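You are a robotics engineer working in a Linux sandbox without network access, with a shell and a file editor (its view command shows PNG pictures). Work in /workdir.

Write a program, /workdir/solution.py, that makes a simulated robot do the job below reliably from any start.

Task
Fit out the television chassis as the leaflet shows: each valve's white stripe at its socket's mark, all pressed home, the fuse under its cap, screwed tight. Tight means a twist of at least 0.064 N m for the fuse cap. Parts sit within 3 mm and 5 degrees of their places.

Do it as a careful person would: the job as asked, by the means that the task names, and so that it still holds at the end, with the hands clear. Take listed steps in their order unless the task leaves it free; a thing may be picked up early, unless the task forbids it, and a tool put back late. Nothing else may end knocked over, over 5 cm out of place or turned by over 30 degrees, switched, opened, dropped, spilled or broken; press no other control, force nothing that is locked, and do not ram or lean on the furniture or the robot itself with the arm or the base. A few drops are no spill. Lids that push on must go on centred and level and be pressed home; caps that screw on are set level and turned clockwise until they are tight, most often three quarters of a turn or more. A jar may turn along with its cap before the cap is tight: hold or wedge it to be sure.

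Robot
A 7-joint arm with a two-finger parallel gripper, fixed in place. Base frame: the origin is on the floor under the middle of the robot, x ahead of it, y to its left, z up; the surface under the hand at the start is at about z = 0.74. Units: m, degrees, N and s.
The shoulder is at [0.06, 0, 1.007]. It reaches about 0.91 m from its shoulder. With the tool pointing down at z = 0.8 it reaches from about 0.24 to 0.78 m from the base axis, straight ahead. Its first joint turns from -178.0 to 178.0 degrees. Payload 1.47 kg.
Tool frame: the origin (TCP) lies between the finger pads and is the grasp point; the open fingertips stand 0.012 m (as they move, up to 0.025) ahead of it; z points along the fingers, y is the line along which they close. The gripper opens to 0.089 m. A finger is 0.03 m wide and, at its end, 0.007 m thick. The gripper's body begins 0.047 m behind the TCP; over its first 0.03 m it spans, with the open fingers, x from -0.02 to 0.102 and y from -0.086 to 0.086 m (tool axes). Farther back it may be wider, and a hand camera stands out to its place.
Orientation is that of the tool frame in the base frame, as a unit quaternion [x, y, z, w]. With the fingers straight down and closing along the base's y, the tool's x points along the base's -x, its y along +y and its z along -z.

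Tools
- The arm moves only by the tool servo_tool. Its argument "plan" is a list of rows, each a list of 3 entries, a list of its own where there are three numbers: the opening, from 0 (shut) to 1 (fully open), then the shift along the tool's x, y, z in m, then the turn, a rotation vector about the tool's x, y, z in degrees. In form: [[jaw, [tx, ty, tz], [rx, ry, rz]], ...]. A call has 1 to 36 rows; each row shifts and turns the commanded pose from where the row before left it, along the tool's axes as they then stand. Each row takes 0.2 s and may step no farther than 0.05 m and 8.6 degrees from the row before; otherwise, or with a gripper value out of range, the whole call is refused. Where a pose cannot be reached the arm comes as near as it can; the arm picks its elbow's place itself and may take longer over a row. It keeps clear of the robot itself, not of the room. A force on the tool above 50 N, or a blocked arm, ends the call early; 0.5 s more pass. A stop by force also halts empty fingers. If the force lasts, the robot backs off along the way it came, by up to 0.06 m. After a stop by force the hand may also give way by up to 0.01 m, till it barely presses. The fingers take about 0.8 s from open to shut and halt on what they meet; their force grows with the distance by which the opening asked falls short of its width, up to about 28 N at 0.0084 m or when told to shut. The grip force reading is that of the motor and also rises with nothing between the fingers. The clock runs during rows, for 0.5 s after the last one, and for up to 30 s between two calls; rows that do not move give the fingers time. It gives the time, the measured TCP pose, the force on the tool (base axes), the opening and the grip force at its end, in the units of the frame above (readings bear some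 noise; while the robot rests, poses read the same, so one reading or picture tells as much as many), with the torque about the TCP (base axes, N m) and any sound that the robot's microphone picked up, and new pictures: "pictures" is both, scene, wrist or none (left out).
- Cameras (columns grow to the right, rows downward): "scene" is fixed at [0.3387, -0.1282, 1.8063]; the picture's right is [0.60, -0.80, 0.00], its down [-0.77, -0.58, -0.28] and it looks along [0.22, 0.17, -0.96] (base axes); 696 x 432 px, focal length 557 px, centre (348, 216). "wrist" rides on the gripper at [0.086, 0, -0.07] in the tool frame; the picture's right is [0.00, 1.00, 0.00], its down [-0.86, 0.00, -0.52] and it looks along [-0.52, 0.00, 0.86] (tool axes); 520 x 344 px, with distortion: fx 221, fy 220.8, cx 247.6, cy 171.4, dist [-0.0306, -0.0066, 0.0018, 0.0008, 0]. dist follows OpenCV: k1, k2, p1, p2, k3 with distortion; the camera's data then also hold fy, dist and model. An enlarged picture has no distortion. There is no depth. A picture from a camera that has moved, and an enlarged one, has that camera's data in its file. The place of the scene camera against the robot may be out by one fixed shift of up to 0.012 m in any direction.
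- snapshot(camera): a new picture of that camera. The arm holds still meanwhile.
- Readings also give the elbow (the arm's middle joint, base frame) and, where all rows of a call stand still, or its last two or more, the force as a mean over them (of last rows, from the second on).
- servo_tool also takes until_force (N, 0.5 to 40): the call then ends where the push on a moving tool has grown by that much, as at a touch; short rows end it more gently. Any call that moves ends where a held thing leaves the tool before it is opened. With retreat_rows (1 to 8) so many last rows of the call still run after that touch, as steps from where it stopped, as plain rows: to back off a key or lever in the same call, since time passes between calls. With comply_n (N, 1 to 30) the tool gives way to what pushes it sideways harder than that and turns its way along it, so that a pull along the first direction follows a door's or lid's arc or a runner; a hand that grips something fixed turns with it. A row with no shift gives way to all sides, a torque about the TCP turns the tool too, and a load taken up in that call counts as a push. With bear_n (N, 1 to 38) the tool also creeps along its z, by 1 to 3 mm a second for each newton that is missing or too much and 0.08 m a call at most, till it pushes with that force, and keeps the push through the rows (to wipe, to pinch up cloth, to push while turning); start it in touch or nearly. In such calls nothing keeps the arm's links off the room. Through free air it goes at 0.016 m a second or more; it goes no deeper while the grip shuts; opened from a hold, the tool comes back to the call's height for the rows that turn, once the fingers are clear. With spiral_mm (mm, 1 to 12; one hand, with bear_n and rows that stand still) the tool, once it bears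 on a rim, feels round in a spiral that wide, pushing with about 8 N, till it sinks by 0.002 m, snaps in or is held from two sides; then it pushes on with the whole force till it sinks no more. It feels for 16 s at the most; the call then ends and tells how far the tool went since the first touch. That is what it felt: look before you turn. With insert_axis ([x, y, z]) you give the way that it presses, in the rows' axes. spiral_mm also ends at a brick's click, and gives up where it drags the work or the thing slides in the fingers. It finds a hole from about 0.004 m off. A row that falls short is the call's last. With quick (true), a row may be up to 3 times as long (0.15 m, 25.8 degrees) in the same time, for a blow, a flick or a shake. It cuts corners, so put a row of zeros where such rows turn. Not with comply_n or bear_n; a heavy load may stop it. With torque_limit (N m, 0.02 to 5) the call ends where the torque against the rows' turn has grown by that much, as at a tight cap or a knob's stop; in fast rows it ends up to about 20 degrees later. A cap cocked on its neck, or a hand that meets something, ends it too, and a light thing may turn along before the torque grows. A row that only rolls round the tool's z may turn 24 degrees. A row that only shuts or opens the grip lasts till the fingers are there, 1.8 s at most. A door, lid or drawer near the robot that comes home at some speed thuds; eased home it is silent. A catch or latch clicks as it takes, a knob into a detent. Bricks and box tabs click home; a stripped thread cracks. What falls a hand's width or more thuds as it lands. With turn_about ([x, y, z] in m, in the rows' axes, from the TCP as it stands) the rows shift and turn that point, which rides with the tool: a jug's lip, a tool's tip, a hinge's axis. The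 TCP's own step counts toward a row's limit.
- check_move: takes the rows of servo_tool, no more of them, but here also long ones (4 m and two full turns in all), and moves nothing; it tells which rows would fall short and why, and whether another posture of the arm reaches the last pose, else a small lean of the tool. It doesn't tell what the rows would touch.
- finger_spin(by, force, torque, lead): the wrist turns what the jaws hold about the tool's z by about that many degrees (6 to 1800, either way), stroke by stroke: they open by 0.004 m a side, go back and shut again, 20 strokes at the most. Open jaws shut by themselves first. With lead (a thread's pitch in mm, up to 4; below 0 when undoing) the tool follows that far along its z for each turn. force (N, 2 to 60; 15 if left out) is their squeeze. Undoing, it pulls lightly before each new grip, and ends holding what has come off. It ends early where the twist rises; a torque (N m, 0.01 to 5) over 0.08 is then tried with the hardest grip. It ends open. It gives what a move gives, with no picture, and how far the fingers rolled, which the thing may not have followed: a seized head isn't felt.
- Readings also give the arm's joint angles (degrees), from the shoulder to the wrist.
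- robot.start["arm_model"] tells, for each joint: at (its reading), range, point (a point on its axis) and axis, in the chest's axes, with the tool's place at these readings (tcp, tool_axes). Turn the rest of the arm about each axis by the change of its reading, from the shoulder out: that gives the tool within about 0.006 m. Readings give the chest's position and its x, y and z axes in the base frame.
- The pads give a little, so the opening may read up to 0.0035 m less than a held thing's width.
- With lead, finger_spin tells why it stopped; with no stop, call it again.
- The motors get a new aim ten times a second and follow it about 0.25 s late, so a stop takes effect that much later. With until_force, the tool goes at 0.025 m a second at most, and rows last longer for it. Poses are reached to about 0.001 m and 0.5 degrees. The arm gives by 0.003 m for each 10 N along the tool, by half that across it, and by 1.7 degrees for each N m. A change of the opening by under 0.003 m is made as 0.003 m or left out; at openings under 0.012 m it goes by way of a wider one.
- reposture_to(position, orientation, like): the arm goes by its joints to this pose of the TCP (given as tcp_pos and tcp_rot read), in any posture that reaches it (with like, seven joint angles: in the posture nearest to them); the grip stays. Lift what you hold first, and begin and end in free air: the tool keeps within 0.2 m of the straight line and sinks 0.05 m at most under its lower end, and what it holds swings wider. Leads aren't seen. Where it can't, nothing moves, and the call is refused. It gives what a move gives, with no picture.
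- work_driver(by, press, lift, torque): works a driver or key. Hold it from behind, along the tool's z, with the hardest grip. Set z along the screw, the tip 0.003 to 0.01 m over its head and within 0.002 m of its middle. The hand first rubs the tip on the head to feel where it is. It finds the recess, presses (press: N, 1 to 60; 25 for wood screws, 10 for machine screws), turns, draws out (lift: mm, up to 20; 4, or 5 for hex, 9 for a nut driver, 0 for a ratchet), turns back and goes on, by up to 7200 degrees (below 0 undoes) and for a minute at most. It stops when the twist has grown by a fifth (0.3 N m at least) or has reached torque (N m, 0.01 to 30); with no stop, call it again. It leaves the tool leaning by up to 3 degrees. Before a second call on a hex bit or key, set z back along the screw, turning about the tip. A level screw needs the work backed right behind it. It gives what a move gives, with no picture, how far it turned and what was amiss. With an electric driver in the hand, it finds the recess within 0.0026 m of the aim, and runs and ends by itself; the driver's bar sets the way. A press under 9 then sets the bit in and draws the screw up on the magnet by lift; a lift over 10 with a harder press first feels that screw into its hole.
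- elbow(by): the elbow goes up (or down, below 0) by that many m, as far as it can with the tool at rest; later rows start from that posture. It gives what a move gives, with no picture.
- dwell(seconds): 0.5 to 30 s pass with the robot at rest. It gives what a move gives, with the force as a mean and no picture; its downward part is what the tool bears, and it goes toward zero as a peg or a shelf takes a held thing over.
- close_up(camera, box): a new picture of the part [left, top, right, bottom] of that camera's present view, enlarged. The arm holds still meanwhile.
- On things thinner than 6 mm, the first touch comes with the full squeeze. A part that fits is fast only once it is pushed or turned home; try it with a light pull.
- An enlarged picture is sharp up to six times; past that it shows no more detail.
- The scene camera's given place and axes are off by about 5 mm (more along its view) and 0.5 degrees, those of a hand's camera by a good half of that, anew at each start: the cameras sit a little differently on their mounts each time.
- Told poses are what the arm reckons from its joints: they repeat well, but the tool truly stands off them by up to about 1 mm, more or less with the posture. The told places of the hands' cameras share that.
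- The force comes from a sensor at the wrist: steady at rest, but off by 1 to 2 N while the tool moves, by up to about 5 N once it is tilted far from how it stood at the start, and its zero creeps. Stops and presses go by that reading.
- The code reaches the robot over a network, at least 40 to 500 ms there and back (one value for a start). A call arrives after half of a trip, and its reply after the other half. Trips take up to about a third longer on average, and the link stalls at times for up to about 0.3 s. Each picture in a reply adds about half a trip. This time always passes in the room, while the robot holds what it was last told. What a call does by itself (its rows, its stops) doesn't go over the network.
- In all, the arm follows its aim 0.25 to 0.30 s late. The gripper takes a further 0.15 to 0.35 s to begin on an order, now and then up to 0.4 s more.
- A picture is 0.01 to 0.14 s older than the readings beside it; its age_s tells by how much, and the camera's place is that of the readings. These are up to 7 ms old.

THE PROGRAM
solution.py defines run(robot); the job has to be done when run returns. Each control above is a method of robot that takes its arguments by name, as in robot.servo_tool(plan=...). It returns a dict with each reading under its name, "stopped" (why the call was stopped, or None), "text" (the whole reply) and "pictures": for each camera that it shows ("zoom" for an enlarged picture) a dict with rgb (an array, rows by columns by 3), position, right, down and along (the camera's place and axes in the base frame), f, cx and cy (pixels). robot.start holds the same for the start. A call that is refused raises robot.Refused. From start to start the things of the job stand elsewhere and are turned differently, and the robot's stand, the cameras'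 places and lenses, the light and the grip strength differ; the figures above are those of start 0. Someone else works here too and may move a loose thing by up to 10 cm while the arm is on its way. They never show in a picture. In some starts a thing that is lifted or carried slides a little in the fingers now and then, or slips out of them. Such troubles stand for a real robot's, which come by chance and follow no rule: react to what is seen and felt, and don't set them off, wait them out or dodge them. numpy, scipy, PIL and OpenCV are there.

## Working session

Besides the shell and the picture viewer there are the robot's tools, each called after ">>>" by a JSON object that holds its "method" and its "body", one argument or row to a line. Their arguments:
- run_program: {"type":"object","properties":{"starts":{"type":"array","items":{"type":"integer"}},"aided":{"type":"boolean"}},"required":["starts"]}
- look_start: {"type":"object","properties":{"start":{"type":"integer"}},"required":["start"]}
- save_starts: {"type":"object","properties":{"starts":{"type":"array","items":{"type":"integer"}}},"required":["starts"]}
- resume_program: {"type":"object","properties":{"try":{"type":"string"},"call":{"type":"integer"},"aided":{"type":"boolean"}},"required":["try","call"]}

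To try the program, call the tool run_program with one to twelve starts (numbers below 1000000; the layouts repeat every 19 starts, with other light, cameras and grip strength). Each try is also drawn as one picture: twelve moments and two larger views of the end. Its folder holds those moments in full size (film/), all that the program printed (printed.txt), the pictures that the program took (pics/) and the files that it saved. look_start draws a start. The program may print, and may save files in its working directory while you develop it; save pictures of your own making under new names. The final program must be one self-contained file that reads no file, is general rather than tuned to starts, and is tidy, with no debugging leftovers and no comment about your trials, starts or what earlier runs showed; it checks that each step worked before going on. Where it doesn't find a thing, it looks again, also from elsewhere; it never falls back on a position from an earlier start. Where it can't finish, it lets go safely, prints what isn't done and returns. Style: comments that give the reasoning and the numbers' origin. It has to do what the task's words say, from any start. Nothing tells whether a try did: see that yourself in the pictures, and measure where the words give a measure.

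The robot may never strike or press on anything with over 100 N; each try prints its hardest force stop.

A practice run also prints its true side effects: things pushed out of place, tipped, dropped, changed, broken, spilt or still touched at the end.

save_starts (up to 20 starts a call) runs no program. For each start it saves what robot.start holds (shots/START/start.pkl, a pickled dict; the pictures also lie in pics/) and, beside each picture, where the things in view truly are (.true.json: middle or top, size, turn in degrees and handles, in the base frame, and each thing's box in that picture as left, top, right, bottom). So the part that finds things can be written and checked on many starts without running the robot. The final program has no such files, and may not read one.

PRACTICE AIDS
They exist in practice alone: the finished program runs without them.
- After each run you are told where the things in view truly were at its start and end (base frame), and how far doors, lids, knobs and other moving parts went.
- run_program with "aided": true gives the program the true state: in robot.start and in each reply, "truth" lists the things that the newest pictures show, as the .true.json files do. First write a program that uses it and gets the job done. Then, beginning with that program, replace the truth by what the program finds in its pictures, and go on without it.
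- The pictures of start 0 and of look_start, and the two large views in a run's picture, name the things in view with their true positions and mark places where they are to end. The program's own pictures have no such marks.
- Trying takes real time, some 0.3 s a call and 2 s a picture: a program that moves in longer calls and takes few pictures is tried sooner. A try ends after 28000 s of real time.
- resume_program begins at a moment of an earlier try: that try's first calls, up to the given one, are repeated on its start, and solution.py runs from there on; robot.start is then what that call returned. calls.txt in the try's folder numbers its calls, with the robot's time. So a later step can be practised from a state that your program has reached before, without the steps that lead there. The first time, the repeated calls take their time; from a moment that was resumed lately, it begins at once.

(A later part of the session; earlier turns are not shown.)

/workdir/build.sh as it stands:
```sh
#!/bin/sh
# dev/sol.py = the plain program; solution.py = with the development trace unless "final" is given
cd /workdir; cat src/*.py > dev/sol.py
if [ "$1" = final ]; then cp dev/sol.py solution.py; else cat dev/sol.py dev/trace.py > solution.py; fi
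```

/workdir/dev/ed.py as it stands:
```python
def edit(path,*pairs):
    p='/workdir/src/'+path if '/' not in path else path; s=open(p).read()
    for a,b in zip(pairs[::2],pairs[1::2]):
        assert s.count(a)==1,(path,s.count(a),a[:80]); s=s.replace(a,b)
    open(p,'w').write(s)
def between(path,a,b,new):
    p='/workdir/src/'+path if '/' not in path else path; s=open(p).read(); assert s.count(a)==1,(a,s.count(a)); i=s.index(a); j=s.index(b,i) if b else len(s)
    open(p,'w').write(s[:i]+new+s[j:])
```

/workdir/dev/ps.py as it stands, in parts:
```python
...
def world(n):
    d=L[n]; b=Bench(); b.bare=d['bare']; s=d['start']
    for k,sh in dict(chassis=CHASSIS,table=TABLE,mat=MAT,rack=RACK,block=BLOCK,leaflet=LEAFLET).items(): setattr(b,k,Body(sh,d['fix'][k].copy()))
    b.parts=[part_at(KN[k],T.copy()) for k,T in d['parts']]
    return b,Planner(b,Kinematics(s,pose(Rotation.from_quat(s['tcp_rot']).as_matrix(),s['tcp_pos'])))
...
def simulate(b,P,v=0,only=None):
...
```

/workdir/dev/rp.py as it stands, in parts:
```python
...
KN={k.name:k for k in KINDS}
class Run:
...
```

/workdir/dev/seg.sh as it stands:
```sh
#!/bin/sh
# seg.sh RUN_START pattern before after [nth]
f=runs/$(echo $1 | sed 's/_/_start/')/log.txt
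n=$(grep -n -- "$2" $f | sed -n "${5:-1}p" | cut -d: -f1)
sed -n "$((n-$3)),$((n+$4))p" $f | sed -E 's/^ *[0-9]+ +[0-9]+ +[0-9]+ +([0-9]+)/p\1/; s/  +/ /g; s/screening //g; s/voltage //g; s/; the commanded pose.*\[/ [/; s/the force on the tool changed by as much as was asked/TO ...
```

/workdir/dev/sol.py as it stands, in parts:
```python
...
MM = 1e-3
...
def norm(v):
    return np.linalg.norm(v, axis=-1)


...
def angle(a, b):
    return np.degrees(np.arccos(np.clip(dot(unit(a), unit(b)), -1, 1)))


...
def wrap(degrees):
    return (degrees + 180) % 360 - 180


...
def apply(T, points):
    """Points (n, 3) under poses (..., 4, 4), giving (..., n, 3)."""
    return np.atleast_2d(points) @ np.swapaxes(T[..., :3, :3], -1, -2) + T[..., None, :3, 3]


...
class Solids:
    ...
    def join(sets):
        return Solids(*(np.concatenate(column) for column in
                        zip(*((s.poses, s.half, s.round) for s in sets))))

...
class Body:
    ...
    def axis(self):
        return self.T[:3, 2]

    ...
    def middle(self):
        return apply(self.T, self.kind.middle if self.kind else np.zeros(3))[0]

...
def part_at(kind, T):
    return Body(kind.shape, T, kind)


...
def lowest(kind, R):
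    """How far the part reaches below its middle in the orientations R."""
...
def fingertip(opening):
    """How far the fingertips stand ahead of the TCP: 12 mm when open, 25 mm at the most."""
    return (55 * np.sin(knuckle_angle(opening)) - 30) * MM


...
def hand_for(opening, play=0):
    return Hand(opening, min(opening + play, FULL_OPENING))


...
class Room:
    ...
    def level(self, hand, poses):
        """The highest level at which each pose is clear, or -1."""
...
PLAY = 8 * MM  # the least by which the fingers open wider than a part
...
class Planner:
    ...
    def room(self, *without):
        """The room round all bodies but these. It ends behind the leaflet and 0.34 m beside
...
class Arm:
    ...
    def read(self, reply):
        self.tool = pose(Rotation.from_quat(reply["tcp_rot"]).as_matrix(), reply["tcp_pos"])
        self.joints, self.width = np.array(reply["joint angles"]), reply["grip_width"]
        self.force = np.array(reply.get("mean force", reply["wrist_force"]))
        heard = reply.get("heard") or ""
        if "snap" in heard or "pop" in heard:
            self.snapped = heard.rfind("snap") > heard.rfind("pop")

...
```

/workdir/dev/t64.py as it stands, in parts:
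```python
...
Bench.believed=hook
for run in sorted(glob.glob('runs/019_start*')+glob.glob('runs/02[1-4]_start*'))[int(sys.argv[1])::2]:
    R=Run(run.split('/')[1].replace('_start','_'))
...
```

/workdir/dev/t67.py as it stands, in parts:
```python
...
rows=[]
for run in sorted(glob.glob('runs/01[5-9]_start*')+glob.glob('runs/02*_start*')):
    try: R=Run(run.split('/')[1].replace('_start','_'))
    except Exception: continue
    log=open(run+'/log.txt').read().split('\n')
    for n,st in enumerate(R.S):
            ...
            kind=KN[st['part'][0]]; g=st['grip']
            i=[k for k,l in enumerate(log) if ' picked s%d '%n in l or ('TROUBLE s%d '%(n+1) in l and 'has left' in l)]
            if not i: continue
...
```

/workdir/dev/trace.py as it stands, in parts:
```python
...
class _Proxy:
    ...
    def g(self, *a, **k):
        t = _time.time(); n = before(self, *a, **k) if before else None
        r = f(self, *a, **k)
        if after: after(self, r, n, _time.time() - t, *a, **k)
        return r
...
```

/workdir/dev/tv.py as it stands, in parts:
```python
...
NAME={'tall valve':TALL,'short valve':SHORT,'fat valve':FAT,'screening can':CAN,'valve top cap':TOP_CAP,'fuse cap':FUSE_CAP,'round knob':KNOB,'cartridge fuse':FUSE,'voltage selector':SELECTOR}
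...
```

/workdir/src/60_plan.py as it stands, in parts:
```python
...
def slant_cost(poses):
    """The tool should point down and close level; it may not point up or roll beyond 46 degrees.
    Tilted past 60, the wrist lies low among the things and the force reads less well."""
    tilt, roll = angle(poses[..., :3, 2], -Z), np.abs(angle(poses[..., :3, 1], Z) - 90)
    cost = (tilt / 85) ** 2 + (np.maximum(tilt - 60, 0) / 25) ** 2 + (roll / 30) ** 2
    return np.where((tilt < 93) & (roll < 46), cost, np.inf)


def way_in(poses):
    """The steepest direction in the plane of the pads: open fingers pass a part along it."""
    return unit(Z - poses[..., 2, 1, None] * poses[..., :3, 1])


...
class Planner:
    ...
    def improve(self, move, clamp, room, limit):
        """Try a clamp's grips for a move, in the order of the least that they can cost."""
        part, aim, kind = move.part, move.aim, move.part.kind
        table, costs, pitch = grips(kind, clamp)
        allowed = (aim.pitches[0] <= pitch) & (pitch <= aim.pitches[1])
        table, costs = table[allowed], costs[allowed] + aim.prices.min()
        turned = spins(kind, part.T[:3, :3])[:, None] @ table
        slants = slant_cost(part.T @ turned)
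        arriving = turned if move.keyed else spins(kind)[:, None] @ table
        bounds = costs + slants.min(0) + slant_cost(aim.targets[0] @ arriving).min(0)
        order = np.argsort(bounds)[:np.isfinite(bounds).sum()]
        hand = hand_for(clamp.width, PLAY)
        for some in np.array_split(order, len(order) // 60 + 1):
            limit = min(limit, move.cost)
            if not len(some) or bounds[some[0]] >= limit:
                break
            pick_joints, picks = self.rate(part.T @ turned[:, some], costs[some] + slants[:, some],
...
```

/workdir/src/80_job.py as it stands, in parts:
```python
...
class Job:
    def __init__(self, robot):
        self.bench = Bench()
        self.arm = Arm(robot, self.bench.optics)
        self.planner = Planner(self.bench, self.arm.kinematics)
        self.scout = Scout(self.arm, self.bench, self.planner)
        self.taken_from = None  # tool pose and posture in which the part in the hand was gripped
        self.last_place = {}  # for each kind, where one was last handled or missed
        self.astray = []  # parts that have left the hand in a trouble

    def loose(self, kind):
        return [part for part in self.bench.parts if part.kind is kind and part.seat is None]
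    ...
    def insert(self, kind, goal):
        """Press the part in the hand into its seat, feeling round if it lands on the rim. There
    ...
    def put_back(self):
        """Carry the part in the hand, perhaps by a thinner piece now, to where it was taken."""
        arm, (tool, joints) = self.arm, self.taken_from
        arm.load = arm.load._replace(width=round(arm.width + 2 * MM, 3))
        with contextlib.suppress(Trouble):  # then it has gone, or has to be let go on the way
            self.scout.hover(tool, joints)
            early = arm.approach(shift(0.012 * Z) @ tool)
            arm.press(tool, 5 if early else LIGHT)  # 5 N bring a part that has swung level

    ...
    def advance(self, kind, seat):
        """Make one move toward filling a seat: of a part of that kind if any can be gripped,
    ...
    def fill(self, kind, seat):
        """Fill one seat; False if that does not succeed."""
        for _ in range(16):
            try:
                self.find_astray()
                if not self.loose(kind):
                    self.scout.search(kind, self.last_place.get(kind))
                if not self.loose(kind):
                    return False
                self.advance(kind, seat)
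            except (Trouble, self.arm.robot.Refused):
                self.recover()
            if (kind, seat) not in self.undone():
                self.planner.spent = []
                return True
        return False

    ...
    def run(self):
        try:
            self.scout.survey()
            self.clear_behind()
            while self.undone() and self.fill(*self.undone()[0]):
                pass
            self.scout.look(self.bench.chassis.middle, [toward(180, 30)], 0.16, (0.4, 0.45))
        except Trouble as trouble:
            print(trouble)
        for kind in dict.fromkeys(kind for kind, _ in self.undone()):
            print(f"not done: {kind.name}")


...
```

```bash
cd /workdir; cat > dev/knock.py <<'EOF'
# things whose true pose changed between pictures without being handled
from rp import *
import re
for run in sorted(sum((glob.glob('runs/%s_start*'%a) for a in sys.argv[1:]),[])):
    R=Run(run.split('/')[1].replace('_start','_'))
    handled=[(st['pics'],st['part'][0],st['part'][1][:3,3]) for st in R.S if st['tag'] in('pick','slid','seat')]
    seen=[]; out=[]
    for n,(tool,w,truth) in R.PICS.items():
        for x in truth:
            if x['name'] not in NAME and 'chassis' not in x['name']: continue
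            c=np.array(x['centre']); same=[s for s in seen if s['name']==x['name'] and norm(s['c']-c)<.012]
            if not same: seen.append(dict(name=x['name'],c=c,t=x['tilt'],y=x['yaw'],n=n)); continue
            s=same[-1]; kn=NAME[x['name']].name if x['name'] in NAME else ''
            if any(s['n']-4<=p<=n and k==kn and norm(at-c)<.09 for p,k,at in handled): s.update(c=c,t=x['tilt'],y=x['yaw'],n=n); continue
            d=norm(s['c']-c)*1e3; dt=x['tilt']-s['t']; dy=wrap(x['yaw']-s['y'])
            if d>2.1 or abs(dt)>1.5 or (abs(dy)>1.5 and x['tilt']<10 and 'valve' in x['name'] and 'cap' not in x['name']):
                out.append('%s@%s p%d-%d d%.0f t%d y%d'%(x['name'],(c*1e3).astype(int).tolist(),s['n'],n,d,dt,dy))
            s.update(c=c,t=x['tilt'],y=x['yaw'],n=n)
    print(run[5:],len(out),'; '.join(out[:7]))
EOF
python3 dev/knock.py 021 022 023 026 2>&1 | cut -c1-520
```

```text
021_start0 0 
021_start1 0 
021_start13 1 voltage selector@[687, -315, 747] p291-292 d5 t24 y1
021_start2 1 round knob@[683, -410, 749] p354-355 d6 t-17 y0
021_start3 1 short valve@[478, 464, 758] p92-93 d3 t0 y-56
022_start4 0 
022_start5 0 
022_start6 1 tall valve@[630, -67, 830] p140-141 d2 t3 y-2
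022_start7 0 
022_start8 0 
023_start12 0 
023_start14 0 
023_start16 0 
023_start5 0 
023_start9 0 
026_start24 0 
026_start25 1 tall valve@[630, -67, 830] p139-140 d2 t3 y-2
026_start26 0 
026_start28 2 cartridge fuse@[590, 314, 751] p324-325 d6 t0 y0; cartridge fuse@[585, 314, 751] p330-331 d5 t0 y-180
026_start29 1 fat valve@[743, 330, 761] p84-85 d3 t1 y-59
```

```bash
cd /workdir; cat > /tmp/e6.py <<'EOF'
import sys; sys.path.insert(0,'dev')
from ed import *
edit('80_job.py',
'''                self.advance(kind, seat)
            except (Trouble, self.arm.robot.Refused):
''','''                self.advance(kind, seat)
            except self.setbacks:
''',
'''                except (Trouble, self.arm.robot.Refused):
''','''                except self.setbacks:
''',
'''        except Trouble as trouble:
''','''        except self.setbacks as trouble:
''',
'''        with contextlib.suppress(Trouble):  # then it has gone, or has to be let go on the way
''','''        with contextlib.suppress(*self.setbacks):  # then it has gone, or is let go on the way
''',
'''        self.astray = []  # parts that have left the hand in a trouble
''','''        self.astray = []  # parts that have left the hand in a trouble
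        self.setbacks = Trouble, robot.Refused, ValueError  # the last: a fit with nothing to go by
''')
EOF
python3 /tmp/e6.py; ./build.sh; python3 -c "import solution"
```

```text
(no output)
```

>>> {"method": "run_program", "body": {
  "starts": [30,31,32,34,44],
  "aided": true
}}

```text
start 30: the program ran to its end; ended at 1405 s after 1090 calls; force stops 0; side effects: chassis short4 on the floor; picture: runs/027_start30/film.png
truly, at the start (base frame, m): short valve middle [0.496, 0.31, 0.783], turned -90.0 degrees; short valve middle [0.56, 0.38, 0.783], turned -90.0 degrees; short valve middle [0.624, 0.31, 0.783], turned -30.0 degrees; short valve middle [0.504, 0.434, 0.762], turned -86.0 degrees; tall valve middle [0.56, 0.31, 0.794], turned -140.0 degrees; tall valve middle [0.66, 0.524, 0.755], turned -111.0 degrees; fat valve middle [0.71, 0.465, 0.762], turned 32.0 degrees; screening can middle [0.494, -0.165, 0.767], turned -9.0 degrees; screening can middle [0.562, -0.268, 0.767], turned 87.0 degrees; screening can middle [0.712, -0.081, 0.767], turned -139.0 degrees; screening can middle [0.709, 0.049, 0.767], turned 173.0 degrees; valve top cap middle [0.679, -0.16, 0.756], turned 37.0 degrees; round knob middle [0.733, -0.217, 0.756], turned -171.0 degrees; round knob middle [0.669, -0.309, 0.749], turned 81.0 degrees; voltage selector middle [0.663, -0.199, 0.755], turned 5.0 degrees; fuse cap middle [0.467, -0.218, 0.759], turned 54.0 degrees
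truly, at the end (base frame, m): short valve middle [0.496, 0.31, 0.783], turned -90.0 degrees; short valve middle [0.56, 0.38, 0.783], turned -90.0 degrees; short valve middle [0.624, 0.31, 0.783], turned -30.0 degrees; tall valve middle [0.632, -0.067, 0.83], turned -89.0 degrees; tall valve middle [0.633, -0.001, 0.83], turned -90.0 degrees; screening can middle [0.494, -0.165, 0.767], turned -32.0 degrees; screening can middle [0.562, -0.268, 0.767], turned 90.0 degrees; screening can middle [0.392, -0.272, 0.776], turned -46.0 degrees; screening can middle [0.333, 0.329, 0.776], turned 90.0 degrees; valve top cap middle [0.679, -0.16, 0.756], turned 37.0 degrees; round knob middle [0.733, -0.217, 0.755], turned -171.0 degrees; round knob middle [0.669, -0.309, 0.749], turned 81.0 degrees; voltage selector middle [0.663, -0.199, 0.755], turned 5.0 degrees; fuse cap middle [0.467, -0.218, 0.759], turned 54.0 degrees; television chassis middle [0.567, 0.075, 0.795], turned -90.0 degrees; green job board middle [0.592, 0.075, 0.75], turned -90.0 degrees
not done: fat valve
not done: top cap
not done: short valve
not done: screening can
not done: voltage selector
not done: fuse
not done: fuse cap
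not done: knob
troubles: the fat valve has left the fingers
mem 521 MB real 664 s, clock 1404, calls 1090, pics 315, undone 15

start 31: the program ran to its end; ended at 2121 s after 1574 calls; force stops 0; side effects: none; picture: runs/027_start31/film.png
truly, at the start (base frame, m): short valve middle [0.496, 0.31, 0.783], turned -90.0 degrees; short valve middle [0.584, 0.48, 0.754], turned 70.0 degrees; short valve middle [0.624, 0.31, 0.783], turned -30.0 degrees; short valve middle [0.491, 0.479, 0.754], turned -84.0 degrees; tall valve middle [0.56, 0.31, 0.794], turned -140.0 degrees; tall valve middle [0.624, 0.38, 0.794], turned -90.0 degrees; fat valve middle [0.658, 0.524, 0.759], turned -92.0 degrees; screening can middle [0.561, -0.273, 0.767], turned 97.0 degrees; screening can middle [0.846, -0.295, 0.76], turned 171.0 degrees; screening can middle [0.632, -0.137, 0.784], turned -90.0 degrees; screening can middle [0.697, -0.137, 0.784], turned -90.0 degrees; valve top cap middle [0.723, -0.211, 0.756], turned -5.0 degrees; round knob middle [0.619, -0.205, 0.757], turned -162.0 degrees; round knob middle [0.529, -0.212, 0.757], turned -74.0 degrees; voltage selector middle [0.461, -0.149, 0.755], turned -62.0 degrees; fuse cap middle [0.492, -0.258, 0.759], turned 90.0 degrees
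truly, at the end (base frame, m): short valve middle [0.564, -0.067, 0.819], turned -88.0 degrees; short valve middle [0.564, 0.135, 0.819], turned -89.0 degrees; short valve middle [0.564, -0.001, 0.819], turned -90.0 degrees; short valve middle [0.564, 0.067, 0.819], turned -89.0 degrees; tall valve middle [0.632, -0.067, 0.83], turned -90.0 degrees; tall valve middle [0.632, -0.001, 0.83], turned -90.0 degrees; fat valve middle [0.632, 0.085, 0.834], turned -90.0 degrees; screening can middle [0.564, 0.067, 0.821], turned 27.0 degrees; screening can middle [0.564, 0.135, 0.821], turned 102.0 degrees; screening can middle [0.564, -0.067, 0.821], turned -9.0 degrees; screening can middle [0.564, -0.001, 0.821], turned -117.0 degrees; valve top cap middle [0.632, 0.085, 0.882], turned 26.0 degrees; round knob middle [0.5, 0.015, 0.798], turned -103.0 degrees; round knob middle [0.5, -0.06, 0.798], turned -25.0 degrees; voltage selector middle [0.5, 0.135, 0.8], turned 90.0 degrees; fuse cap middle [0.511, 0.21, 0.811], turned 152.0 degrees
troubles: the knob has left the fingers
mem 535 MB real 1209 s, clock 2120, calls 1574, pics 340, undone 0

start 32: the program ran to its end; ended at 2477 s after 1722 calls; force stops 0; side effects: none; picture: runs/027_start32/film.png
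truly, at the start (base frame, m): short valve middle [0.402, 0.324, 0.754], turned 27.0 degrees; short valve middle [0.515, 0.469, 0.754], turned 2.0 degrees; short valve middle [0.624, 0.31, 0.783], turned -30.0 degrees; short valve middle [0.47, 0.424, 0.762], turned -99.0 degrees; tall valve middle [0.56, 0.31, 0.794], turned -140.0 degrees; tall valve middle [0.612, 0.529, 0.755], turned -93.0 degrees; fat valve middle [0.688, 0.464, 0.76], turned 123.0 degrees; screening can middle [0.562, -0.137, 0.784], turned -90.0 degrees; screening can middle [0.335, -0.117, 0.76], turned -12.0 degrees; screening can middle [0.703, -0.077, 0.767], turned 177.0 degrees; screening can middle [0.697, -0.137, 0.784], turned -90.0 degrees; valve top cap middle [0.692, -0.197, 0.756], turned -90.0 degrees; round knob middle [0.54, -0.274, 0.757], turned 37.0 degrees; round knob middle [0.617, -0.189, 0.757], turned -26.0 degrees; voltage selector middle [0.69, -0.31, 0.749], turned 139.0 degrees; fuse cap middle [0.492, -0.277, 0.759], turned 92.0 degrees
truly, at the end (base frame, m): short valve middle [0.564, -0.001, 0.819], turned -90.0 degrees; short valve middle [0.564, 0.135, 0.819], turned -91.0 degrees; short valve middle [0.564, -0.067, 0.818], turned -91.0 degrees; short valve middle [0.564, 0.067, 0.819], turned -90.0 degrees; tall valve middle [0.632, -0.067, 0.83], turned -90.0 degrees; tall valve middle [0.632, -0.001, 0.83], turned -90.0 degrees; fat valve middle [0.632, 0.085, 0.834], turned -91.0 degrees; screening can middle [0.564, -0.067, 0.821], turned -10.0 degrees; screening can middle [0.564, 0.067, 0.821], turned -24.0 degrees; screening can middle [0.564, 0.135, 0.821], turned 149.0 degrees; screening can middle [0.564, -0.001, 0.821], turned -74.0 degrees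; valve top cap middle [0.632, 0.085, 0.882], turned -1.0 degrees; round knob middle [0.5, -0.06, 0.798], turned 59.0 degrees; round knob middle [0.5, 0.015, 0.798], turned -10.0 degrees; voltage selector middle [0.5, 0.135, 0.8], turned 90.0 degrees; fuse cap middle [0.511, 0.21, 0.811], turned 155.0 degrees
troubles: the screening can is not where it was; the screening can has gone
mem 601 MB real 1364 s, clock 2476, calls 1722, pics 374, undone 0

start 34: the program ran to its end; ended at 2124 s after 1543 calls; force stops 0; side effects: none; picture: runs/027_start34/film.png
truly, at the start (base frame, m): short valve middle [0.496, 0.21, 0.783], turned -90.0 degrees; short valve middle [0.605, 0.397, 0.754], turned -132.0 degrees; short valve middle [0.624, 0.21, 0.783], turned -30.0 degrees; short valve middle [0.431, 0.247, 0.754], turned 173.0 degrees; tall valve middle [0.56, 0.21, 0.794], turned -140.0 degrees; tall valve middle [0.624, 0.28, 0.794], turned -90.0 degrees; fat valve middle [0.688, 0.28, 0.799], turned -90.0 degrees; screening can middle [0.562, -0.237, 0.784], turned -90.0 degrees; screening can middle [0.614, -0.419, 0.759], turned -98.0 degrees; screening can middle [0.712, -0.171, 0.767], turned 15.0 degrees; screening can middle [0.668, -0.236, 0.767], turned 111.0 degrees; valve top cap middle [0.722, -0.325, 0.756], turned 116.0 degrees; round knob middle [0.451, -0.226, 0.755], turned 86.0 degrees; round knob middle [0.636, -0.306, 0.757], turned -96.0 degrees; voltage selector middle [0.543, -0.358, 0.755], turned -53.0 degrees; fuse cap middle [0.492, -0.358, 0.759], turned 90.0 degrees
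truly, at the end (base frame, m): short valve middle [0.564, -0.167, 0.818], turned -88.0 degrees; short valve middle [0.564, 0.035, 0.819], turned -89.0 degrees; short valve middle [0.564, -0.101, 0.819], turned -90.0 degrees; short valve middle [0.564, -0.033, 0.819], turned -90.0 degrees; tall valve middle [0.632, -0.167, 0.83], turned -90.0 degrees; tall valve middle [0.632, -0.101, 0.83], turned -90.0 degrees; fat valve middle [0.632, -0.015, 0.834], turned -90.0 degrees; screening can middle [0.564, -0.167, 0.821], turned -8.0 degrees; screening can middle [0.564, 0.035, 0.821], turned -11.0 degrees; screening can middle [0.564, -0.101, 0.821], turned -40.0 degrees; screening can middle [0.564, -0.033, 0.821], turned -43.0 degrees; valve top cap middle [0.632, -0.015, 0.882], turned 115.0 degrees; round knob middle [0.5, -0.16, 0.798], turned -47.0 degrees; round knob middle [0.5, -0.085, 0.798], turned -29.0 degrees; voltage selector middle [0.5, 0.035, 0.8], turned -90.0 degrees; fuse cap middle [0.511, 0.11, 0.811], turned 146.0 degrees
troubles: 
mem 509 MB real 1169 s, clock 2124, calls 1543, pics 331, undone 0

start 44: the program ran to its end; ended at 2307 s after 1763 calls; force stops 0; side effects: none; picture: runs/027_start44/film.png
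truly, at the start (base frame, m): short valve middle [0.496, 0.31, 0.783], turned -90.0 degrees; short valve middle [0.52, 0.428, 0.762], turned -110.0 degrees; short valve middle [0.624, 0.31, 0.783], turned -30.0 degrees; short valve middle [0.399, 0.427, 0.754], turned 8.0 degrees; tall valve middle [0.56, 0.31, 0.794], turned -140.0 degrees; tall valve middle [0.624, 0.38, 0.794], turned -90.0 degrees; fat valve middle [0.654, 0.473, 0.759], turned 134.0 degrees; screening can middle [0.715, -0.308, 0.759], turned 8.0 degrees; screening can middle [0.482, -0.206, 0.767], turned 143.0 degrees; screening can middle [0.606, -0.138, 0.767], turned 136.0 degrees; screening can middle [0.705, -0.009, 0.767], turned 162.0 degrees; valve top cap middle [0.664, -0.185, 0.756], turned -50.0 degrees; round knob middle [0.513, -0.142, 0.757], turned -81.0 degrees; round knob middle [0.571, -0.297, 0.755], turned 27.0 degrees; voltage selector middle [0.489, -0.298, 0.749], turned 3.0 degrees; fuse cap middle [0.492, -0.258, 0.759], turned 90.0 degrees
truly, at the end (base frame, m): short valve middle [0.564, -0.067, 0.819], turned -90.0 degrees; short valve middle [0.564, 0.135, 0.819], turned -90.0 degrees; short valve middle [0.564, -0.001, 0.819], turned -90.0 degrees; short valve middle [0.564, 0.067, 0.819], turned -89.0 degrees; tall valve middle [0.632, -0.067, 0.83], turned -90.0 degrees; tall valve middle [0.632, -0.001, 0.83], turned -90.0 degrees; fat valve middle [0.632, 0.085, 0.834], turned -90.0 degrees; screening can middle [0.564, 0.135, 0.821], turned -18.0 degrees; screening can middle [0.564, -0.001, 0.821], turned 2.0 degrees; screening can middle [0.564, 0.067, 0.821], turned 42.0 degrees; screening can middle [0.564, -0.067, 0.821], turned 41.0 degrees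; valve top cap middle [0.632, 0.085, 0.882], turned -25.0 degrees; round knob middle [0.5, -0.06, 0.798], turned -113.0 degrees; round knob middle [0.5, 0.015, 0.798], turned 123.0 degrees; voltage selector middle [0.5, 0.135, 0.8], turned 90.0 degrees; fuse cap middle [0.511, 0.21, 0.811], turned 155.0 degrees
troubles: the screening can is not where it was; the screening can has gone; no free way for the arm
mem 599 MB real 1230 s, clock 2306, calls 1763, pics 382, undone 0
```

```bash
cd /workdir; dev/seg.sh 027_30 "has left" 9 22 | cut -c1-240; dev/seg.sh 027_31 "has left" 7 3 | cut -c1-240; python3 dev/knock.py 027 | cut -c1-400; dev/seg.sh 027_44 "no free way" 4 3 | cut -c1-200
```

```text
p119 slid s45 False tall valve(634.0,-0.7,845.0|t0 a0 r0.00) T[-0. -1.3 -1. ] t0 y-90.0
p119 ! servo_tool snap None [3.6, -0.5, 14.1]
p119 press 12.2:0 11.2:1 10.1:2 9.4:3 7.0:4 6.6:4 6.6:6 6.2:9 6.1:10 5.3:11 4.8:13 4.5:14 4.3:17 4.0:18 0.0:15 0.3:6 0.4:2 lat 3.4 off [-0.1 0.3]
p122 chassis s47 [-0.3 0.7 0. ] [567.5 79.2 785.6] 0.16
p122 seat s46 0.1 1.9 0.8 0.9 tall valve(633.6,0.4,831.9|t1 a11 r0.65) T[-0.6 -1.4 -1.9] t1 y-90.0
p125 recognise s48 3 fat valve(710.1,466.4,762.5|t78 a-98 r0.58) => fat valve(710.3,466.8,762.1|t79 a-99 r0.65) T[-0.3 -0.8 -1.1] t79 y31.0
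p125 plan s49 fat valve(710.3,466.8,762.1|t79 a-99 r0.65) -> rack None t0 [560.6 310.2 762.6] w38 cost 3.15 pitch 45 tilt 34/45 roll 5 [ 30 65 0 55 37 39 -78] [ 47 53 0 6
p127 picked s50 w 37.3 corr [0. 0. 0.]
p127 ! reposture_to None the held thing left the tool [0.0, 0.1, -0.5]
p127 TROUBLE s51 the fat valve has left the fingers 
p127 ! reposture_to thud, thud None [0.1, -0.5, -0.2]
p132 collect s52
p132 collected; missing ['fat valve', 'fuse cap']
p153 collect s53
p156 recognise s54 3 fuse cap(467.8,-217.4,760.3|t2 a-96 r0.63) => fuse cap(467.9,-217.5,759.6|t0 a-77 r0.56) T[-0.9 -0.5 -0.6] t0 y54.0
p156 collected; missing ['fat valve']
p177 collect s55
p177 collected; missing ['fat valve']
p198 collect s56
p201 recognise s57 3 fat valve(624.2,-86.9,766.2|t96 a17 r0.24) => None 
p204 recognise s58 3 fat valve(645.1,-83.3,767.1|t62 a-170 r0.24) => None 
p207 recognise s59 3 fat valve(621.8,157.5,801.8|t83 a-53 r0.22) => None 
p210 recognise s60 3 fat valve(629.8,-87.4,799.7|t180 a-178 r0.21) => None 
p213 recognise s61 3 fat valve(629.9,141.3,832.3|t180 a-178 r0.21) => None 
p216 recognise s62 3 fat valve(566.7,-86.4,792.4|t180 a180 r0.21) => None 
p219 recognise s63 3 fat valve(641.0,-100.0,788.8|t28 a-125 r0.20) => None 
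p222 recognise s64 3 fat valve(533.3,-87.7,766.2|t98 a20 r0.20) => None 
p222 collected; missing ['fat valve']
p227 collect s65
p227 collected; missing ['fat valve']
p248 collect s66
p251 recognise s67 3 fat valve(647.5,-85.8,764.6|t81 a92 r0.26) => None 
p301 ! finger_spin None the twist at the wrist rose to the torque asked for [-0.6, -0.7, 0.2]
p304 chassis s172 [-0. -0.2 0. ] [565.6 78.4 784.7] -0.06
p304 seat s171 0.2 -0.1 0.0 0.0 fuse cap(510.8,210.7,810.9|t0 a-0 r0.53) T[ 0.2 -0.7 0.1] t0 y152.0
p307 recognise s173 3 knob(527.6,-211.1,757.2|t0 a-75 r0.80) => knob(528.0,-211.2,757.2|t0 a-65 r0.82) T[ 1. -0.8 -0.2] t0 y-74.0
p307 plan s174 knob(528.0,-211.2,757.2|t0 a-65 r0.82) -> chassis 0 t0 [499.4 -59.5 788.2] w30 cost 1.44 pitch 0 tilt 0/0 roll 0 [-24 24 0 118 0 36 -4] [ -7 9 0 133 0 37 7
p309 picked s175 w 29.6 corr [0. 0. 0.]
p309 ! reposture_to None the held thing left the tool [-0.6, -0.8, 0.3]
p309 TROUBLE s176 the knob has left the fingers 
p314 collect s177
p317 recognise s178 3 knob(549.9,-220.4,757.5|t1 a-91 r0.86) => knob(550.1,-220.4,757.2|t0 a4 r0.81) T[ 0.9 -0.6 -0.2] t0 y-67.0
p317 collected; missing []
027_start30 0 
027_start31 0 
027_start32 1 voltage selector@[688, -315, 747] p269-270 d5 t24 y1
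027_start34 0 
027_start44 0 
p308 seat s171 0.4 -0.2 0.5 0.0 can(565.3,135.5,821.2|t1 a-0 r0.50) T[-0.3 -0.5 -0.2] t0 y-18.0
p311 recognise s173 3 selector(489.9,-298.6,749.9|t103 a-86 r0.58) => selector(489.9,-298.7,747.4|t78 a-87 r0.60) T[-0.9 0.7 1.6] t98 y3.0
p311 plan s174 selector(489.9,-298.7,747.4|t78 a-87 r0.60) -> chassis 0 t0 [501.7 135.4 795.3] w28 cost 5.02 pitch 45 tilt 33/45 roll 1 [-44 44 0 85 21 76 32] [ 36 15 0 1
p313 picked s175 w 28.5 corr [0. 0. 0.]
p313 TROUBLE s176 no free way for the arm 
p313 press 11.1:0 9.9:-0 7.8:-0 6.6:-0 5.8:0 3.7:0 2.9:0 0.4:0 0.2:1 0.1:2 lat 1.4 off [0. 0.5]
p316 recognise s177 3 selector(489.7,-298.3,747.6|t77 a-87 r0.60) => selector(490.7,-298.7,749.0|t100 a-88 r0.60) T[-0.7 0.7 0. ] t98 y2.0
p319 recognise s178 3 selector(490.7,-298.7,749.0|t100 a-88 r0.60) => selector(490.7,-299.2,749.3|t90 a-88 r0.59) T[-0.7 1.2 -0.3] t98 y2.0
```

```bash
cd /workdir; cat > dev/t69.py <<'EOF'
# in-hand error (tool frame) at the first look after the carry, by kind and depth of grip
from rp import *
import collections
rows=[]
for run in sorted(glob.glob('runs/019_start*')+glob.glob('runs/02*_start*')):
    try: R=Run(run.split('/')[1].replace('_start','_'))
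    except Exception: continue
    log=open(run+'/log.txt').read()
    for n,st in enumerate(R.S):
        if st['tag']=='pick' and ' picked s%d '%n in log:
            kind=KN[st['part'][0]]; g=st['grip']; nx=R.S[n+1]
            seg=log[log.index(' picked s%d '%n):].split('\n')[:4]
            if any('SABOT' in l for l in seg): continue
            w=float(seg[0].split(' w ')[1].split()[0])
            if nx['tag']!='slid':
                if any('has left' in l for l in seg): rows.append((kind.name,run[5:],n,int(angle(g[:3,2],-Z)),w,None,R.start.get('clock')))
                continue
            tool,_,truth=R.PICS[nx['pics']+1]; p=part_at(kind,nx['part'][1])
            c=[np.array(x['centre']) for x in truth if NAME.get(x['name']) is kind]
            if not c: continue
            e=min(c,key=lambda x:norm(x-p.middle))-p.middle
            rows.append((kind.name,run[5:],n,int(angle(g[:3,2],-Z)),w,(e@tool[:3,:3])*1e3,e*1e3))
by=collections.defaultdict(list)
for r in rows: by[r[1]].append(r)
for run,rs in by.items():
    odd=[r for r in rs if r[5] is None or norm(r[5])>3.2]
    print(run,len(rs),'; '.join('#%d %s p%d %s'%(rs.index(r) if r[5] is None else [id(x) for x in rs].index(id(r)),r[0].replace('screening ','').replace('voltage ','').replace(' valve',''),r[3],'DROP' if r[5] is None else np.round(r[6]).astype(int).tolist()) for r in odd))
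EOF
python3 dev/t69.py
```

```text
019_start10 25 
019_start11 27 #18 can p59 [2, 1, 3]
019_start13 27 
019_start15 24 #8 short p75 [0, 0, 3]
019_start3 32 #4 fat p59 [3, 1, -2]; #5 fat p0 [1, 1, -6]; #18 can p29 [-2, 3, 1]; #25 can p75 [4, -1, -5]; #31 knob p0 [-1, 1, 3]
021_start0 29 
021_start1 23 #14 can p0 [1, 0, -3]
021_start13 27 
021_start2 27 
021_start3 29 #10 short p29 [-3, -1, 0]; #25 selector p22 [3, 0, -2]
022_start4 27 
022_start5 20 #17 can p89 [1, 2, -8]
022_start6 28 
022_start7 28 
022_start8 26 
023_start12 22 #20 knob p0 [0, 0, 4]
023_start14 25 
023_start16 23 
023_start5 27 #22 selector p104 DROP
023_start9 25 
024_start17 20 
024_start18 25 
024_start48 31 #4 fat p59 DROP; #5 fat p59 [10, 3, -1]; #6 fat p45 [-10, 0, -17]; #26 selector p15 [0, 0, -4]
024_start49 24 
024_start53 32 #14 can p59 DROP; #21 can p89 [0, 2, 8]; #30 selector p15 [0, 0, -4]
025_start11 26 #0 can p45 [4, -3, -4]; #7 fat p0 [0, 2, -17]
025_start17 21 
025_start18 21 
025_start53 22 #14 can p0 [-1, 0, -14]
025_start7 24 #4 fat p0 [0, 0, -6]
026_start24 23 
026_start25 26 #4 fat p59 [0, -1, -4]; #23 selector p45 [3, 0, -2]
026_start26 28 
026_start28 21 
026_start29 5 #4 fat p104 DROP
027_start30 6 #5 fat p45 DROP
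027_start31 23 #20 knob p0 DROP
027_start32 27 
027_start34 24 
027_start44 27 
```

View /workdir/runs/027_start30/film.png

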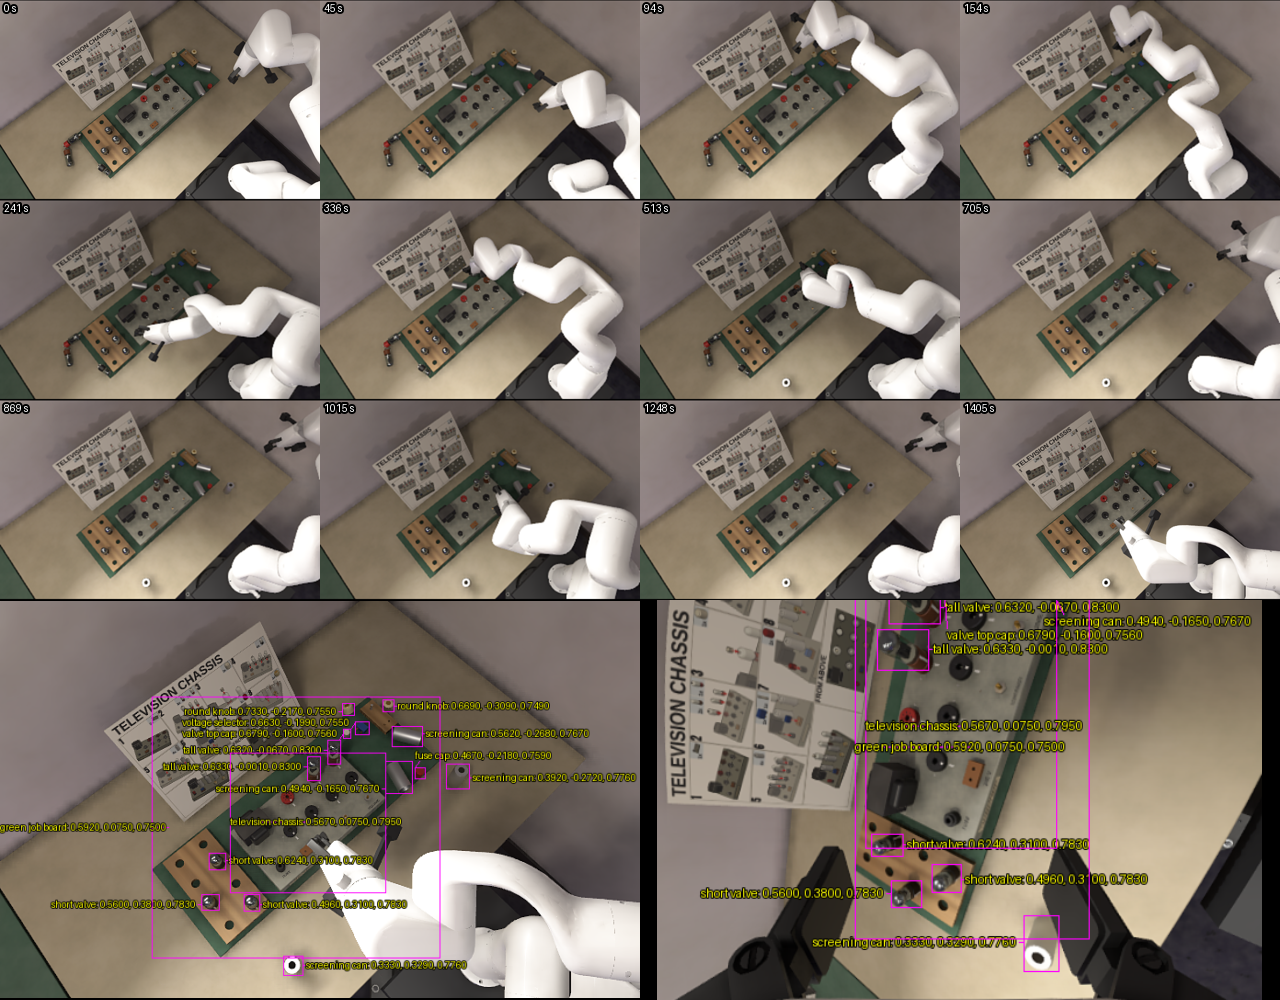

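```bash
cd /workdir; cat dev/ps.py; cat dev/pp.sh; grep -n "class Clamp" -A22 src/20_model.py
```

```text
import sys; sys.path.insert(0,'dev')
from rp import *
L=pickle.load(open('dev/layouts.pkl','rb'))
def world(n):
    d=L[n]; b=Bench(); b.bare=d['bare']; s=d['start']
    for k,sh in dict(chassis=CHASSIS,table=TABLE,mat=MAT,rack=RACK,block=BLOCK,leaflet=LEAFLET).items(): setattr(b,k,Body(sh,d['fix'][k].copy()))
    b.parts=[part_at(KN[k],T.copy()) for k,T in d['parts']]
    return b,Planner(b,Kinematics(s,pose(Rotation.from_quat(s['tcp_rot']).as_matrix(),s['tcp_pos'])))
def show(b,m,t,tag=''):
    p=m.part; a=p.T@m.grip; c=m.target@m.grip; G={id(b.table):'table',id(b.rack):'rack',id(b.chassis):'chassis'}
    print(' %s %-10s (%d,%d|%3d) -> %-7s %-4s t%3d (%d,%d) cost %.2f w%d pitch %3d tilt %2d/%2d roll %2d'%(tag,p.kind.name.split()[-1 if p.kind in(CAN,SELECTOR) else 0]+'cap'*(p.kind is FUSE_CAP),*p.middle[:2]*1e3,angle(p.axis,Z),G[id(m.aim.ground)],m.aim.seat,angle(m.target[:3,2],Z),*m.target[:2,3]*1e3,m.cost,m.width*1e3,angle(m.grip[:3,2],-Z),angle(a[:3,2],-Z),angle(c[:3,2],-Z),abs(90-angle(a[:3,1],Z))),m.pick_joints[3:6].astype(int),m.place_joints[3:6].astype(int),'%.0fs'%t,flush=True)
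def simulate(b,P,v=0,only=None):
    moves=0
    for p in list(b.parts):
        x,y,_=apply(inverse(b.chassis.T),p.middle)[0]/MM
        if x>95 and -200<y<100 and p.axis[2]<.9 and not only:
            t=time.time(); m=P.next_move(p)
            if m.cost<np.inf: show(b,m,time.time()-t,'B'); p.T=m.target; moves+=1
            else: print(' B NONE',D(p))
    for kind in ORDER:
        for seat in range(kind.count):
            for i in range(6):
                ps=sorted([p for p in b.parts if p.kind is kind and p.seat is None],key=lambda p:P.reach(p.middle)-p.axis[2])
                if not ps: break
                if only and kind not in only: ps[0].T=b.seat_pose(kind,seat); ps[0].seat=seat; break
                for p in ps:
                    p.keyed=p.axis[2]>.999; t=time.time(); m=P.next_move(p,seat)
                    if m.cost<np.inf: break
                    print('  NONE',D(p),'r %.3f'%P.reach(p.middle),'%.0fs'%(time.time()-t),flush=True)
                else:
                    t=time.time(); s=P.shove(p); print('  shove',s and (s[0][:3,3]*1e3,angle(s[0][:3,2],-Z),s[2]*1e3),'%.0fs'%(time.time()-t))
                    if s: b.doubted.append(p.middle); p.T=shift(SHOVE*unit(s[2]))@p.T; continue
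                    p.T=b.seat_pose(kind,seat); p.seat=seat; break
                if v or m.cost>4.5 or time.time()-t>8 or kind is SELECTOR or i>1: show(b,m,time.time()-t)
                moves+=1; p.T=m.target; p.seat=m.aim.seat
                if p.seat is not None: p.T=b.seat_pose(kind,seat); break
    return moves
if __name__=='__main__':
    for n in [int(a) for a in sys.argv[1:] if a.isdigit()]:
        b,P=world(n); print('layout',n,flush=True); t=time.time(); only=[k for k in KINDS if any(a==k.name.replace(' ','_') for a in sys.argv)]
        print('  moves',simulate(b,P,'v' in sys.argv,only),'%.0fs'%(time.time()-t))
#!/bin/sh
export OMP_NUM_THREADS=1 OPENBLAS_NUM_THREADS=1
s=$1; shift
timeout 560 python $s 0 1 2 3 4 5 6 7 8 $@ > /tmp/a.txt 2>&1 &
timeout 560 python $s 9 10 11 12 13 14 15 16 17 18 $@ > /tmp/b.txt 2>&1; wait; cat /tmp/a.txt /tmp/b.txt
163:class Clamp:
164-    """A way for the pads to close on a part: along the y of a frame in it, to that width. They
165-    may touch it on lines at these x of the frame, from z = low to high. pitches are the angles
166-    about that y from which the tool may come."""
167-
168-    def __init__(self, width, low, high, lines=(0,), frame=np.eye(4), pitches=None):
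169-        self.width, self.frame = width * MM, frame
170-        self.contacts = grid(lines, [0], np.arange(low, high)) * MM
171-        self.step = 2.5 * MM if high - low < 35 else 5 * MM
172-        self.pitches = pitches or np.arange(-180, 180, 3 * self.step / MM)
173-
174-
175-def endwise(height):
176-    """The frame of a clamp that closes on a part's ends, which lie round that height."""
177-    return pose(turn(X, 90), height * MM * Z)
178-
179-
180-class Kind:
181-    """A kind of part.
182-
183-    clamps:  ways to hold it, the usual one first
184-    mouth:   how far above its pressed place it would land on the rim of its seat
185-    snaps:   whether it is a push fit, which is heard to snap in at 14 to 20 N
```

```bash
cd /workdir; cat > dev/ps3.py <<'EOF'
import sys; sys.path.insert(0,'dev')
import ps; from ps import *
rows=[]
def show(b,m,t,tag=''):
    p=m.part; a=p.T@m.grip; cl=[c for c in p.kind.clamps if c.width==m.width][0]
    top=apply(p.T@cl.frame,cl.contacts)[:,2].max(); pads=a[2,3]+fingertip(cl.width)*a[2,2]-.015*abs(a[2,0])
    lv=ps.PP.room(p).level(hand_for(m.width,PLAY),a[None])[0]
    print('ROW',p.kind.name.replace(' ','_'),int(abs(p.axis[2])<.7),'%.1f'%((top-pads)*1e3),lv,'%.0f %.0f %.0f %.2f %.1f'%(angle(a[:3,2],-Z),angle((m.target@m.grip)[:3,2],-Z),abs(90-angle(a[:3,1],Z)),m.cost,t))
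ps.show=show
for n in [int(a) for a in sys.argv[1:] if a.isdigit()]:
    b,P=world(n); ps.PP=P; print('moves',n,simulate(b,P,1),flush=True)
EOF
cat > dev/ps3s.py <<'EOF'
import sys,collections,numpy as np
d=collections.defaultdict(list); mv=[]
for l in sys.stdin:
    w=l.split()
    if w and w[0]=='ROW': d[w[1],w[2]].append([float(x) for x in w[3:]])
    elif w and w[0]=='moves': mv.append(int(w[2]))
    else: print(l.rstrip()[:150])
print('moves',mv,sum(mv))
for k,v in sorted(d.items()):
    v=np.array(v); print('%-17s%s n%3d depth'%(*k,len(v)),np.percentile(v[:,0],[0,25,50,75]).round(0),'levels',np.bincount(v[:,1].astype(int)+1,minlength=5)[1:],'tilt %.0f/%.0f roll %.0f cost %.1f t %.1f'%tuple(v[:,2:].mean(0)))
EOF
./build.sh; dev/pp.sh dev/ps3.py | python3 dev/ps3s.py
```

```text
  NONE voltage selector(690.1,-309.5,749.5|t61 a49 r0.00) r 0.702 7s
  shove (array([ 730.54, -302.1 ,  770.6 ]), np.float64(12.000000000000018), array([-45.4 , -12.16,   0.  ])) 1s
moves [27, 23, 25, 29, 27, 27, 30, 29, 26, 26, 26, 26, 23, 27, 26, 25, 24, 24, 23] 493
fat_valve        0 n 19 depth [24. 24. 24. 24.] levels [ 0  0  0 19] tilt 1/1 roll 0 cost 0.6 t 0.2
fat_valve        1 n 29 depth [ 3.  9. 11. 12.] levels [ 0 10 19  0] tilt 27/37 roll 7 cost 4.6 t 0.9
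fuse             0 n 19 depth [14. 14. 14. 14.] levels [ 0 19  0  0] tilt 23/23 roll 0 cost 3.1 t 0.7
fuse_cap         0 n 18 depth [10. 10. 10. 10.] levels [ 0  1 17  0] tilt 0/0 roll 0 cost 1.5 t 0.3
fuse_cap         1 n  4 depth [ 9.  9.  9. 10.] levels [1 3 0 0] tilt 17/73 roll 0 cost 5.0 t 6.7
knob             0 n 40 depth [10. 12. 12. 12.] levels [ 0 39  1  0] tilt 4/4 roll 0 cost 1.7 t 0.4
screening_can    0 n 76 depth [28. 33. 33. 33.] levels [ 0  0  8 68] tilt 0/0 roll 0 cost 0.9 t 0.3
screening_can    1 n 65 depth [ 6. 10. 11. 13.] levels [ 1 22 42  0] tilt 27/49 roll 3 cost 3.3 t 0.7
short_valve      0 n 76 depth [23. 23. 28. 28.] levels [ 0  0  0 76] tilt 0/0 roll 0 cost 0.5 t 0.2
short_valve      1 n 44 depth [ 3.  9. 11. 12.] levels [ 1 40  3  0] tilt 29/48 roll 6 cost 4.1 t 0.8
tall_valve       0 n 39 depth [28. 35. 35. 35.] levels [ 0  0  1 38] tilt 0/0 roll 0 cost 0.6 t 0.2
tall_valve       1 n 10 depth [ 7.  7. 11. 13.] levels [2 8 0 0] tilt 29/57 roll 10 cost 4.7 t 1.2
top_cap          0 n 17 depth [ 6.  9.  9. 10.] levels [ 2 14  1  0] tilt 5/7 roll 0 cost 2.8 t 1.1
top_cap          1 n  4 depth [6. 6. 6. 7.] levels [1 3 0 0] tilt 7/66 roll 1 cost 6.5 t 8.3
voltage_selector 1 n 33 depth [ 6.  8.  8. 10.] levels [ 8 24  1  0] tilt 40/20 roll 1 cost 6.9 t 2.8
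```

```bash
cd /workdir; cat > /tmp/e7.py <<'EOF'
import sys; sys.path.insert(0,'dev')
from ed import *
edit('60_plan.py',
'''def way_in(poses):
''','''def shallow_cost(poses, part, clamp):
    """A part may slide some 2 cm down between the pads. They should reach that far below the
    highest place where they touch it, or else nearly to its underside."""
    top = apply(part.T @ clamp.frame, clamp.contacts)[:, 2].max()
    wanted = max(top - 0.02, part.middle[2] - lowest(part.kind, part.T[:3, :3]) + 3 * MM)
    x, _, z, height = np.moveaxis(poses[..., 2, :], -1, 0)
    return 130 * np.maximum(height + fingertip(clamp.width) * z - 0.015 * np.abs(x) - wanted, 0)


def way_in(poses):
''',
'''        slants = slant_cost(part.T @ turned)
''','''        slants = slant_cost(part.T @ turned) + shallow_cost(part.T @ turned, part, clamp)
''')
EOF
python3 /tmp/e7.py; ./build.sh; dev/pp.sh dev/ps3.py | python3 dev/ps3s.py
```

```text
  NONE voltage selector(690.1,-309.5,749.5|t61 a49 r0.00) r 0.702 6s
  shove (array([ 730.54, -302.1 ,  770.6 ]), np.float64(12.000000000000018), array([-45.4 , -12.16,   0.  ])) 1s
moves [28, 23, 25, 30, 27, 27, 29, 29, 27, 26, 27, 26, 23, 27, 27, 25, 24, 24, 24] 498
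fat_valve        0 n 19 depth [24. 24. 24. 24.] levels [ 0  0  0 19] tilt 1/1 roll 0 cost 0.6 t 0.2
fat_valve        1 n 29 depth [ 3. 13. 15. 16.] levels [ 0 27  2  0] tilt 30/34 roll 6 cost 5.2 t 0.9
fuse             0 n 19 depth [14. 14. 14. 14.] levels [ 0 19  0  0] tilt 23/23 roll 0 cost 3.8 t 0.8
fuse_cap         0 n 18 depth [15. 15. 15. 15.] levels [ 0 18  0  0] tilt 0/0 roll 0 cost 2.1 t 0.3
fuse_cap         1 n  4 depth [ 9.  9.  9. 10.] levels [1 3 0 0] tilt 17/73 roll 0 cost 5.0 t 6.3
knob             0 n 39 depth [11. 12. 12. 12.] levels [ 0 39  0  0] tilt 4/5 roll 0 cost 1.8 t 0.3
screening_can    0 n 76 depth [28. 33. 33. 33.] levels [ 0  0  8 68] tilt 0/0 roll 0 cost 0.9 t 0.3
screening_can    1 n 71 depth [10. 15. 16. 17.] levels [ 2 67  2  0] tilt 25/45 roll 1 cost 3.6 t 0.8
short_valve      0 n 76 depth [23. 23. 28. 28.] levels [ 0  0  0 76] tilt 0/0 roll 0 cost 0.5 t 0.2
short_valve      1 n 44 depth [ 5. 11. 11. 13.] levels [ 2 42  0  0] tilt 27/50 roll 5 cost 4.3 t 0.9
tall_valve       0 n 39 depth [28. 35. 35. 35.] levels [ 0  0  1 38] tilt 0/0 roll 0 cost 0.6 t 0.2
tall_valve       1 n 10 depth [ 7.  9. 12. 13.] levels [3 7 0 0] tilt 30/57 roll 8 cost 5.1 t 1.2
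top_cap          0 n 17 depth [ 8. 11. 12. 12.] levels [ 3 13  1  0] tilt 5/7 roll 0 cost 3.0 t 1.5
top_cap          1 n  4 depth [6. 7. 7. 7.] levels [1 3 0 0] tilt 7/66 roll 1 cost 6.5 t 9.7
voltage_selector 1 n 33 depth [ 6.  8.  8. 10.] levels [ 8 25  0  0] tilt 40/20 roll 1 cost 7.0 t 2.8
```

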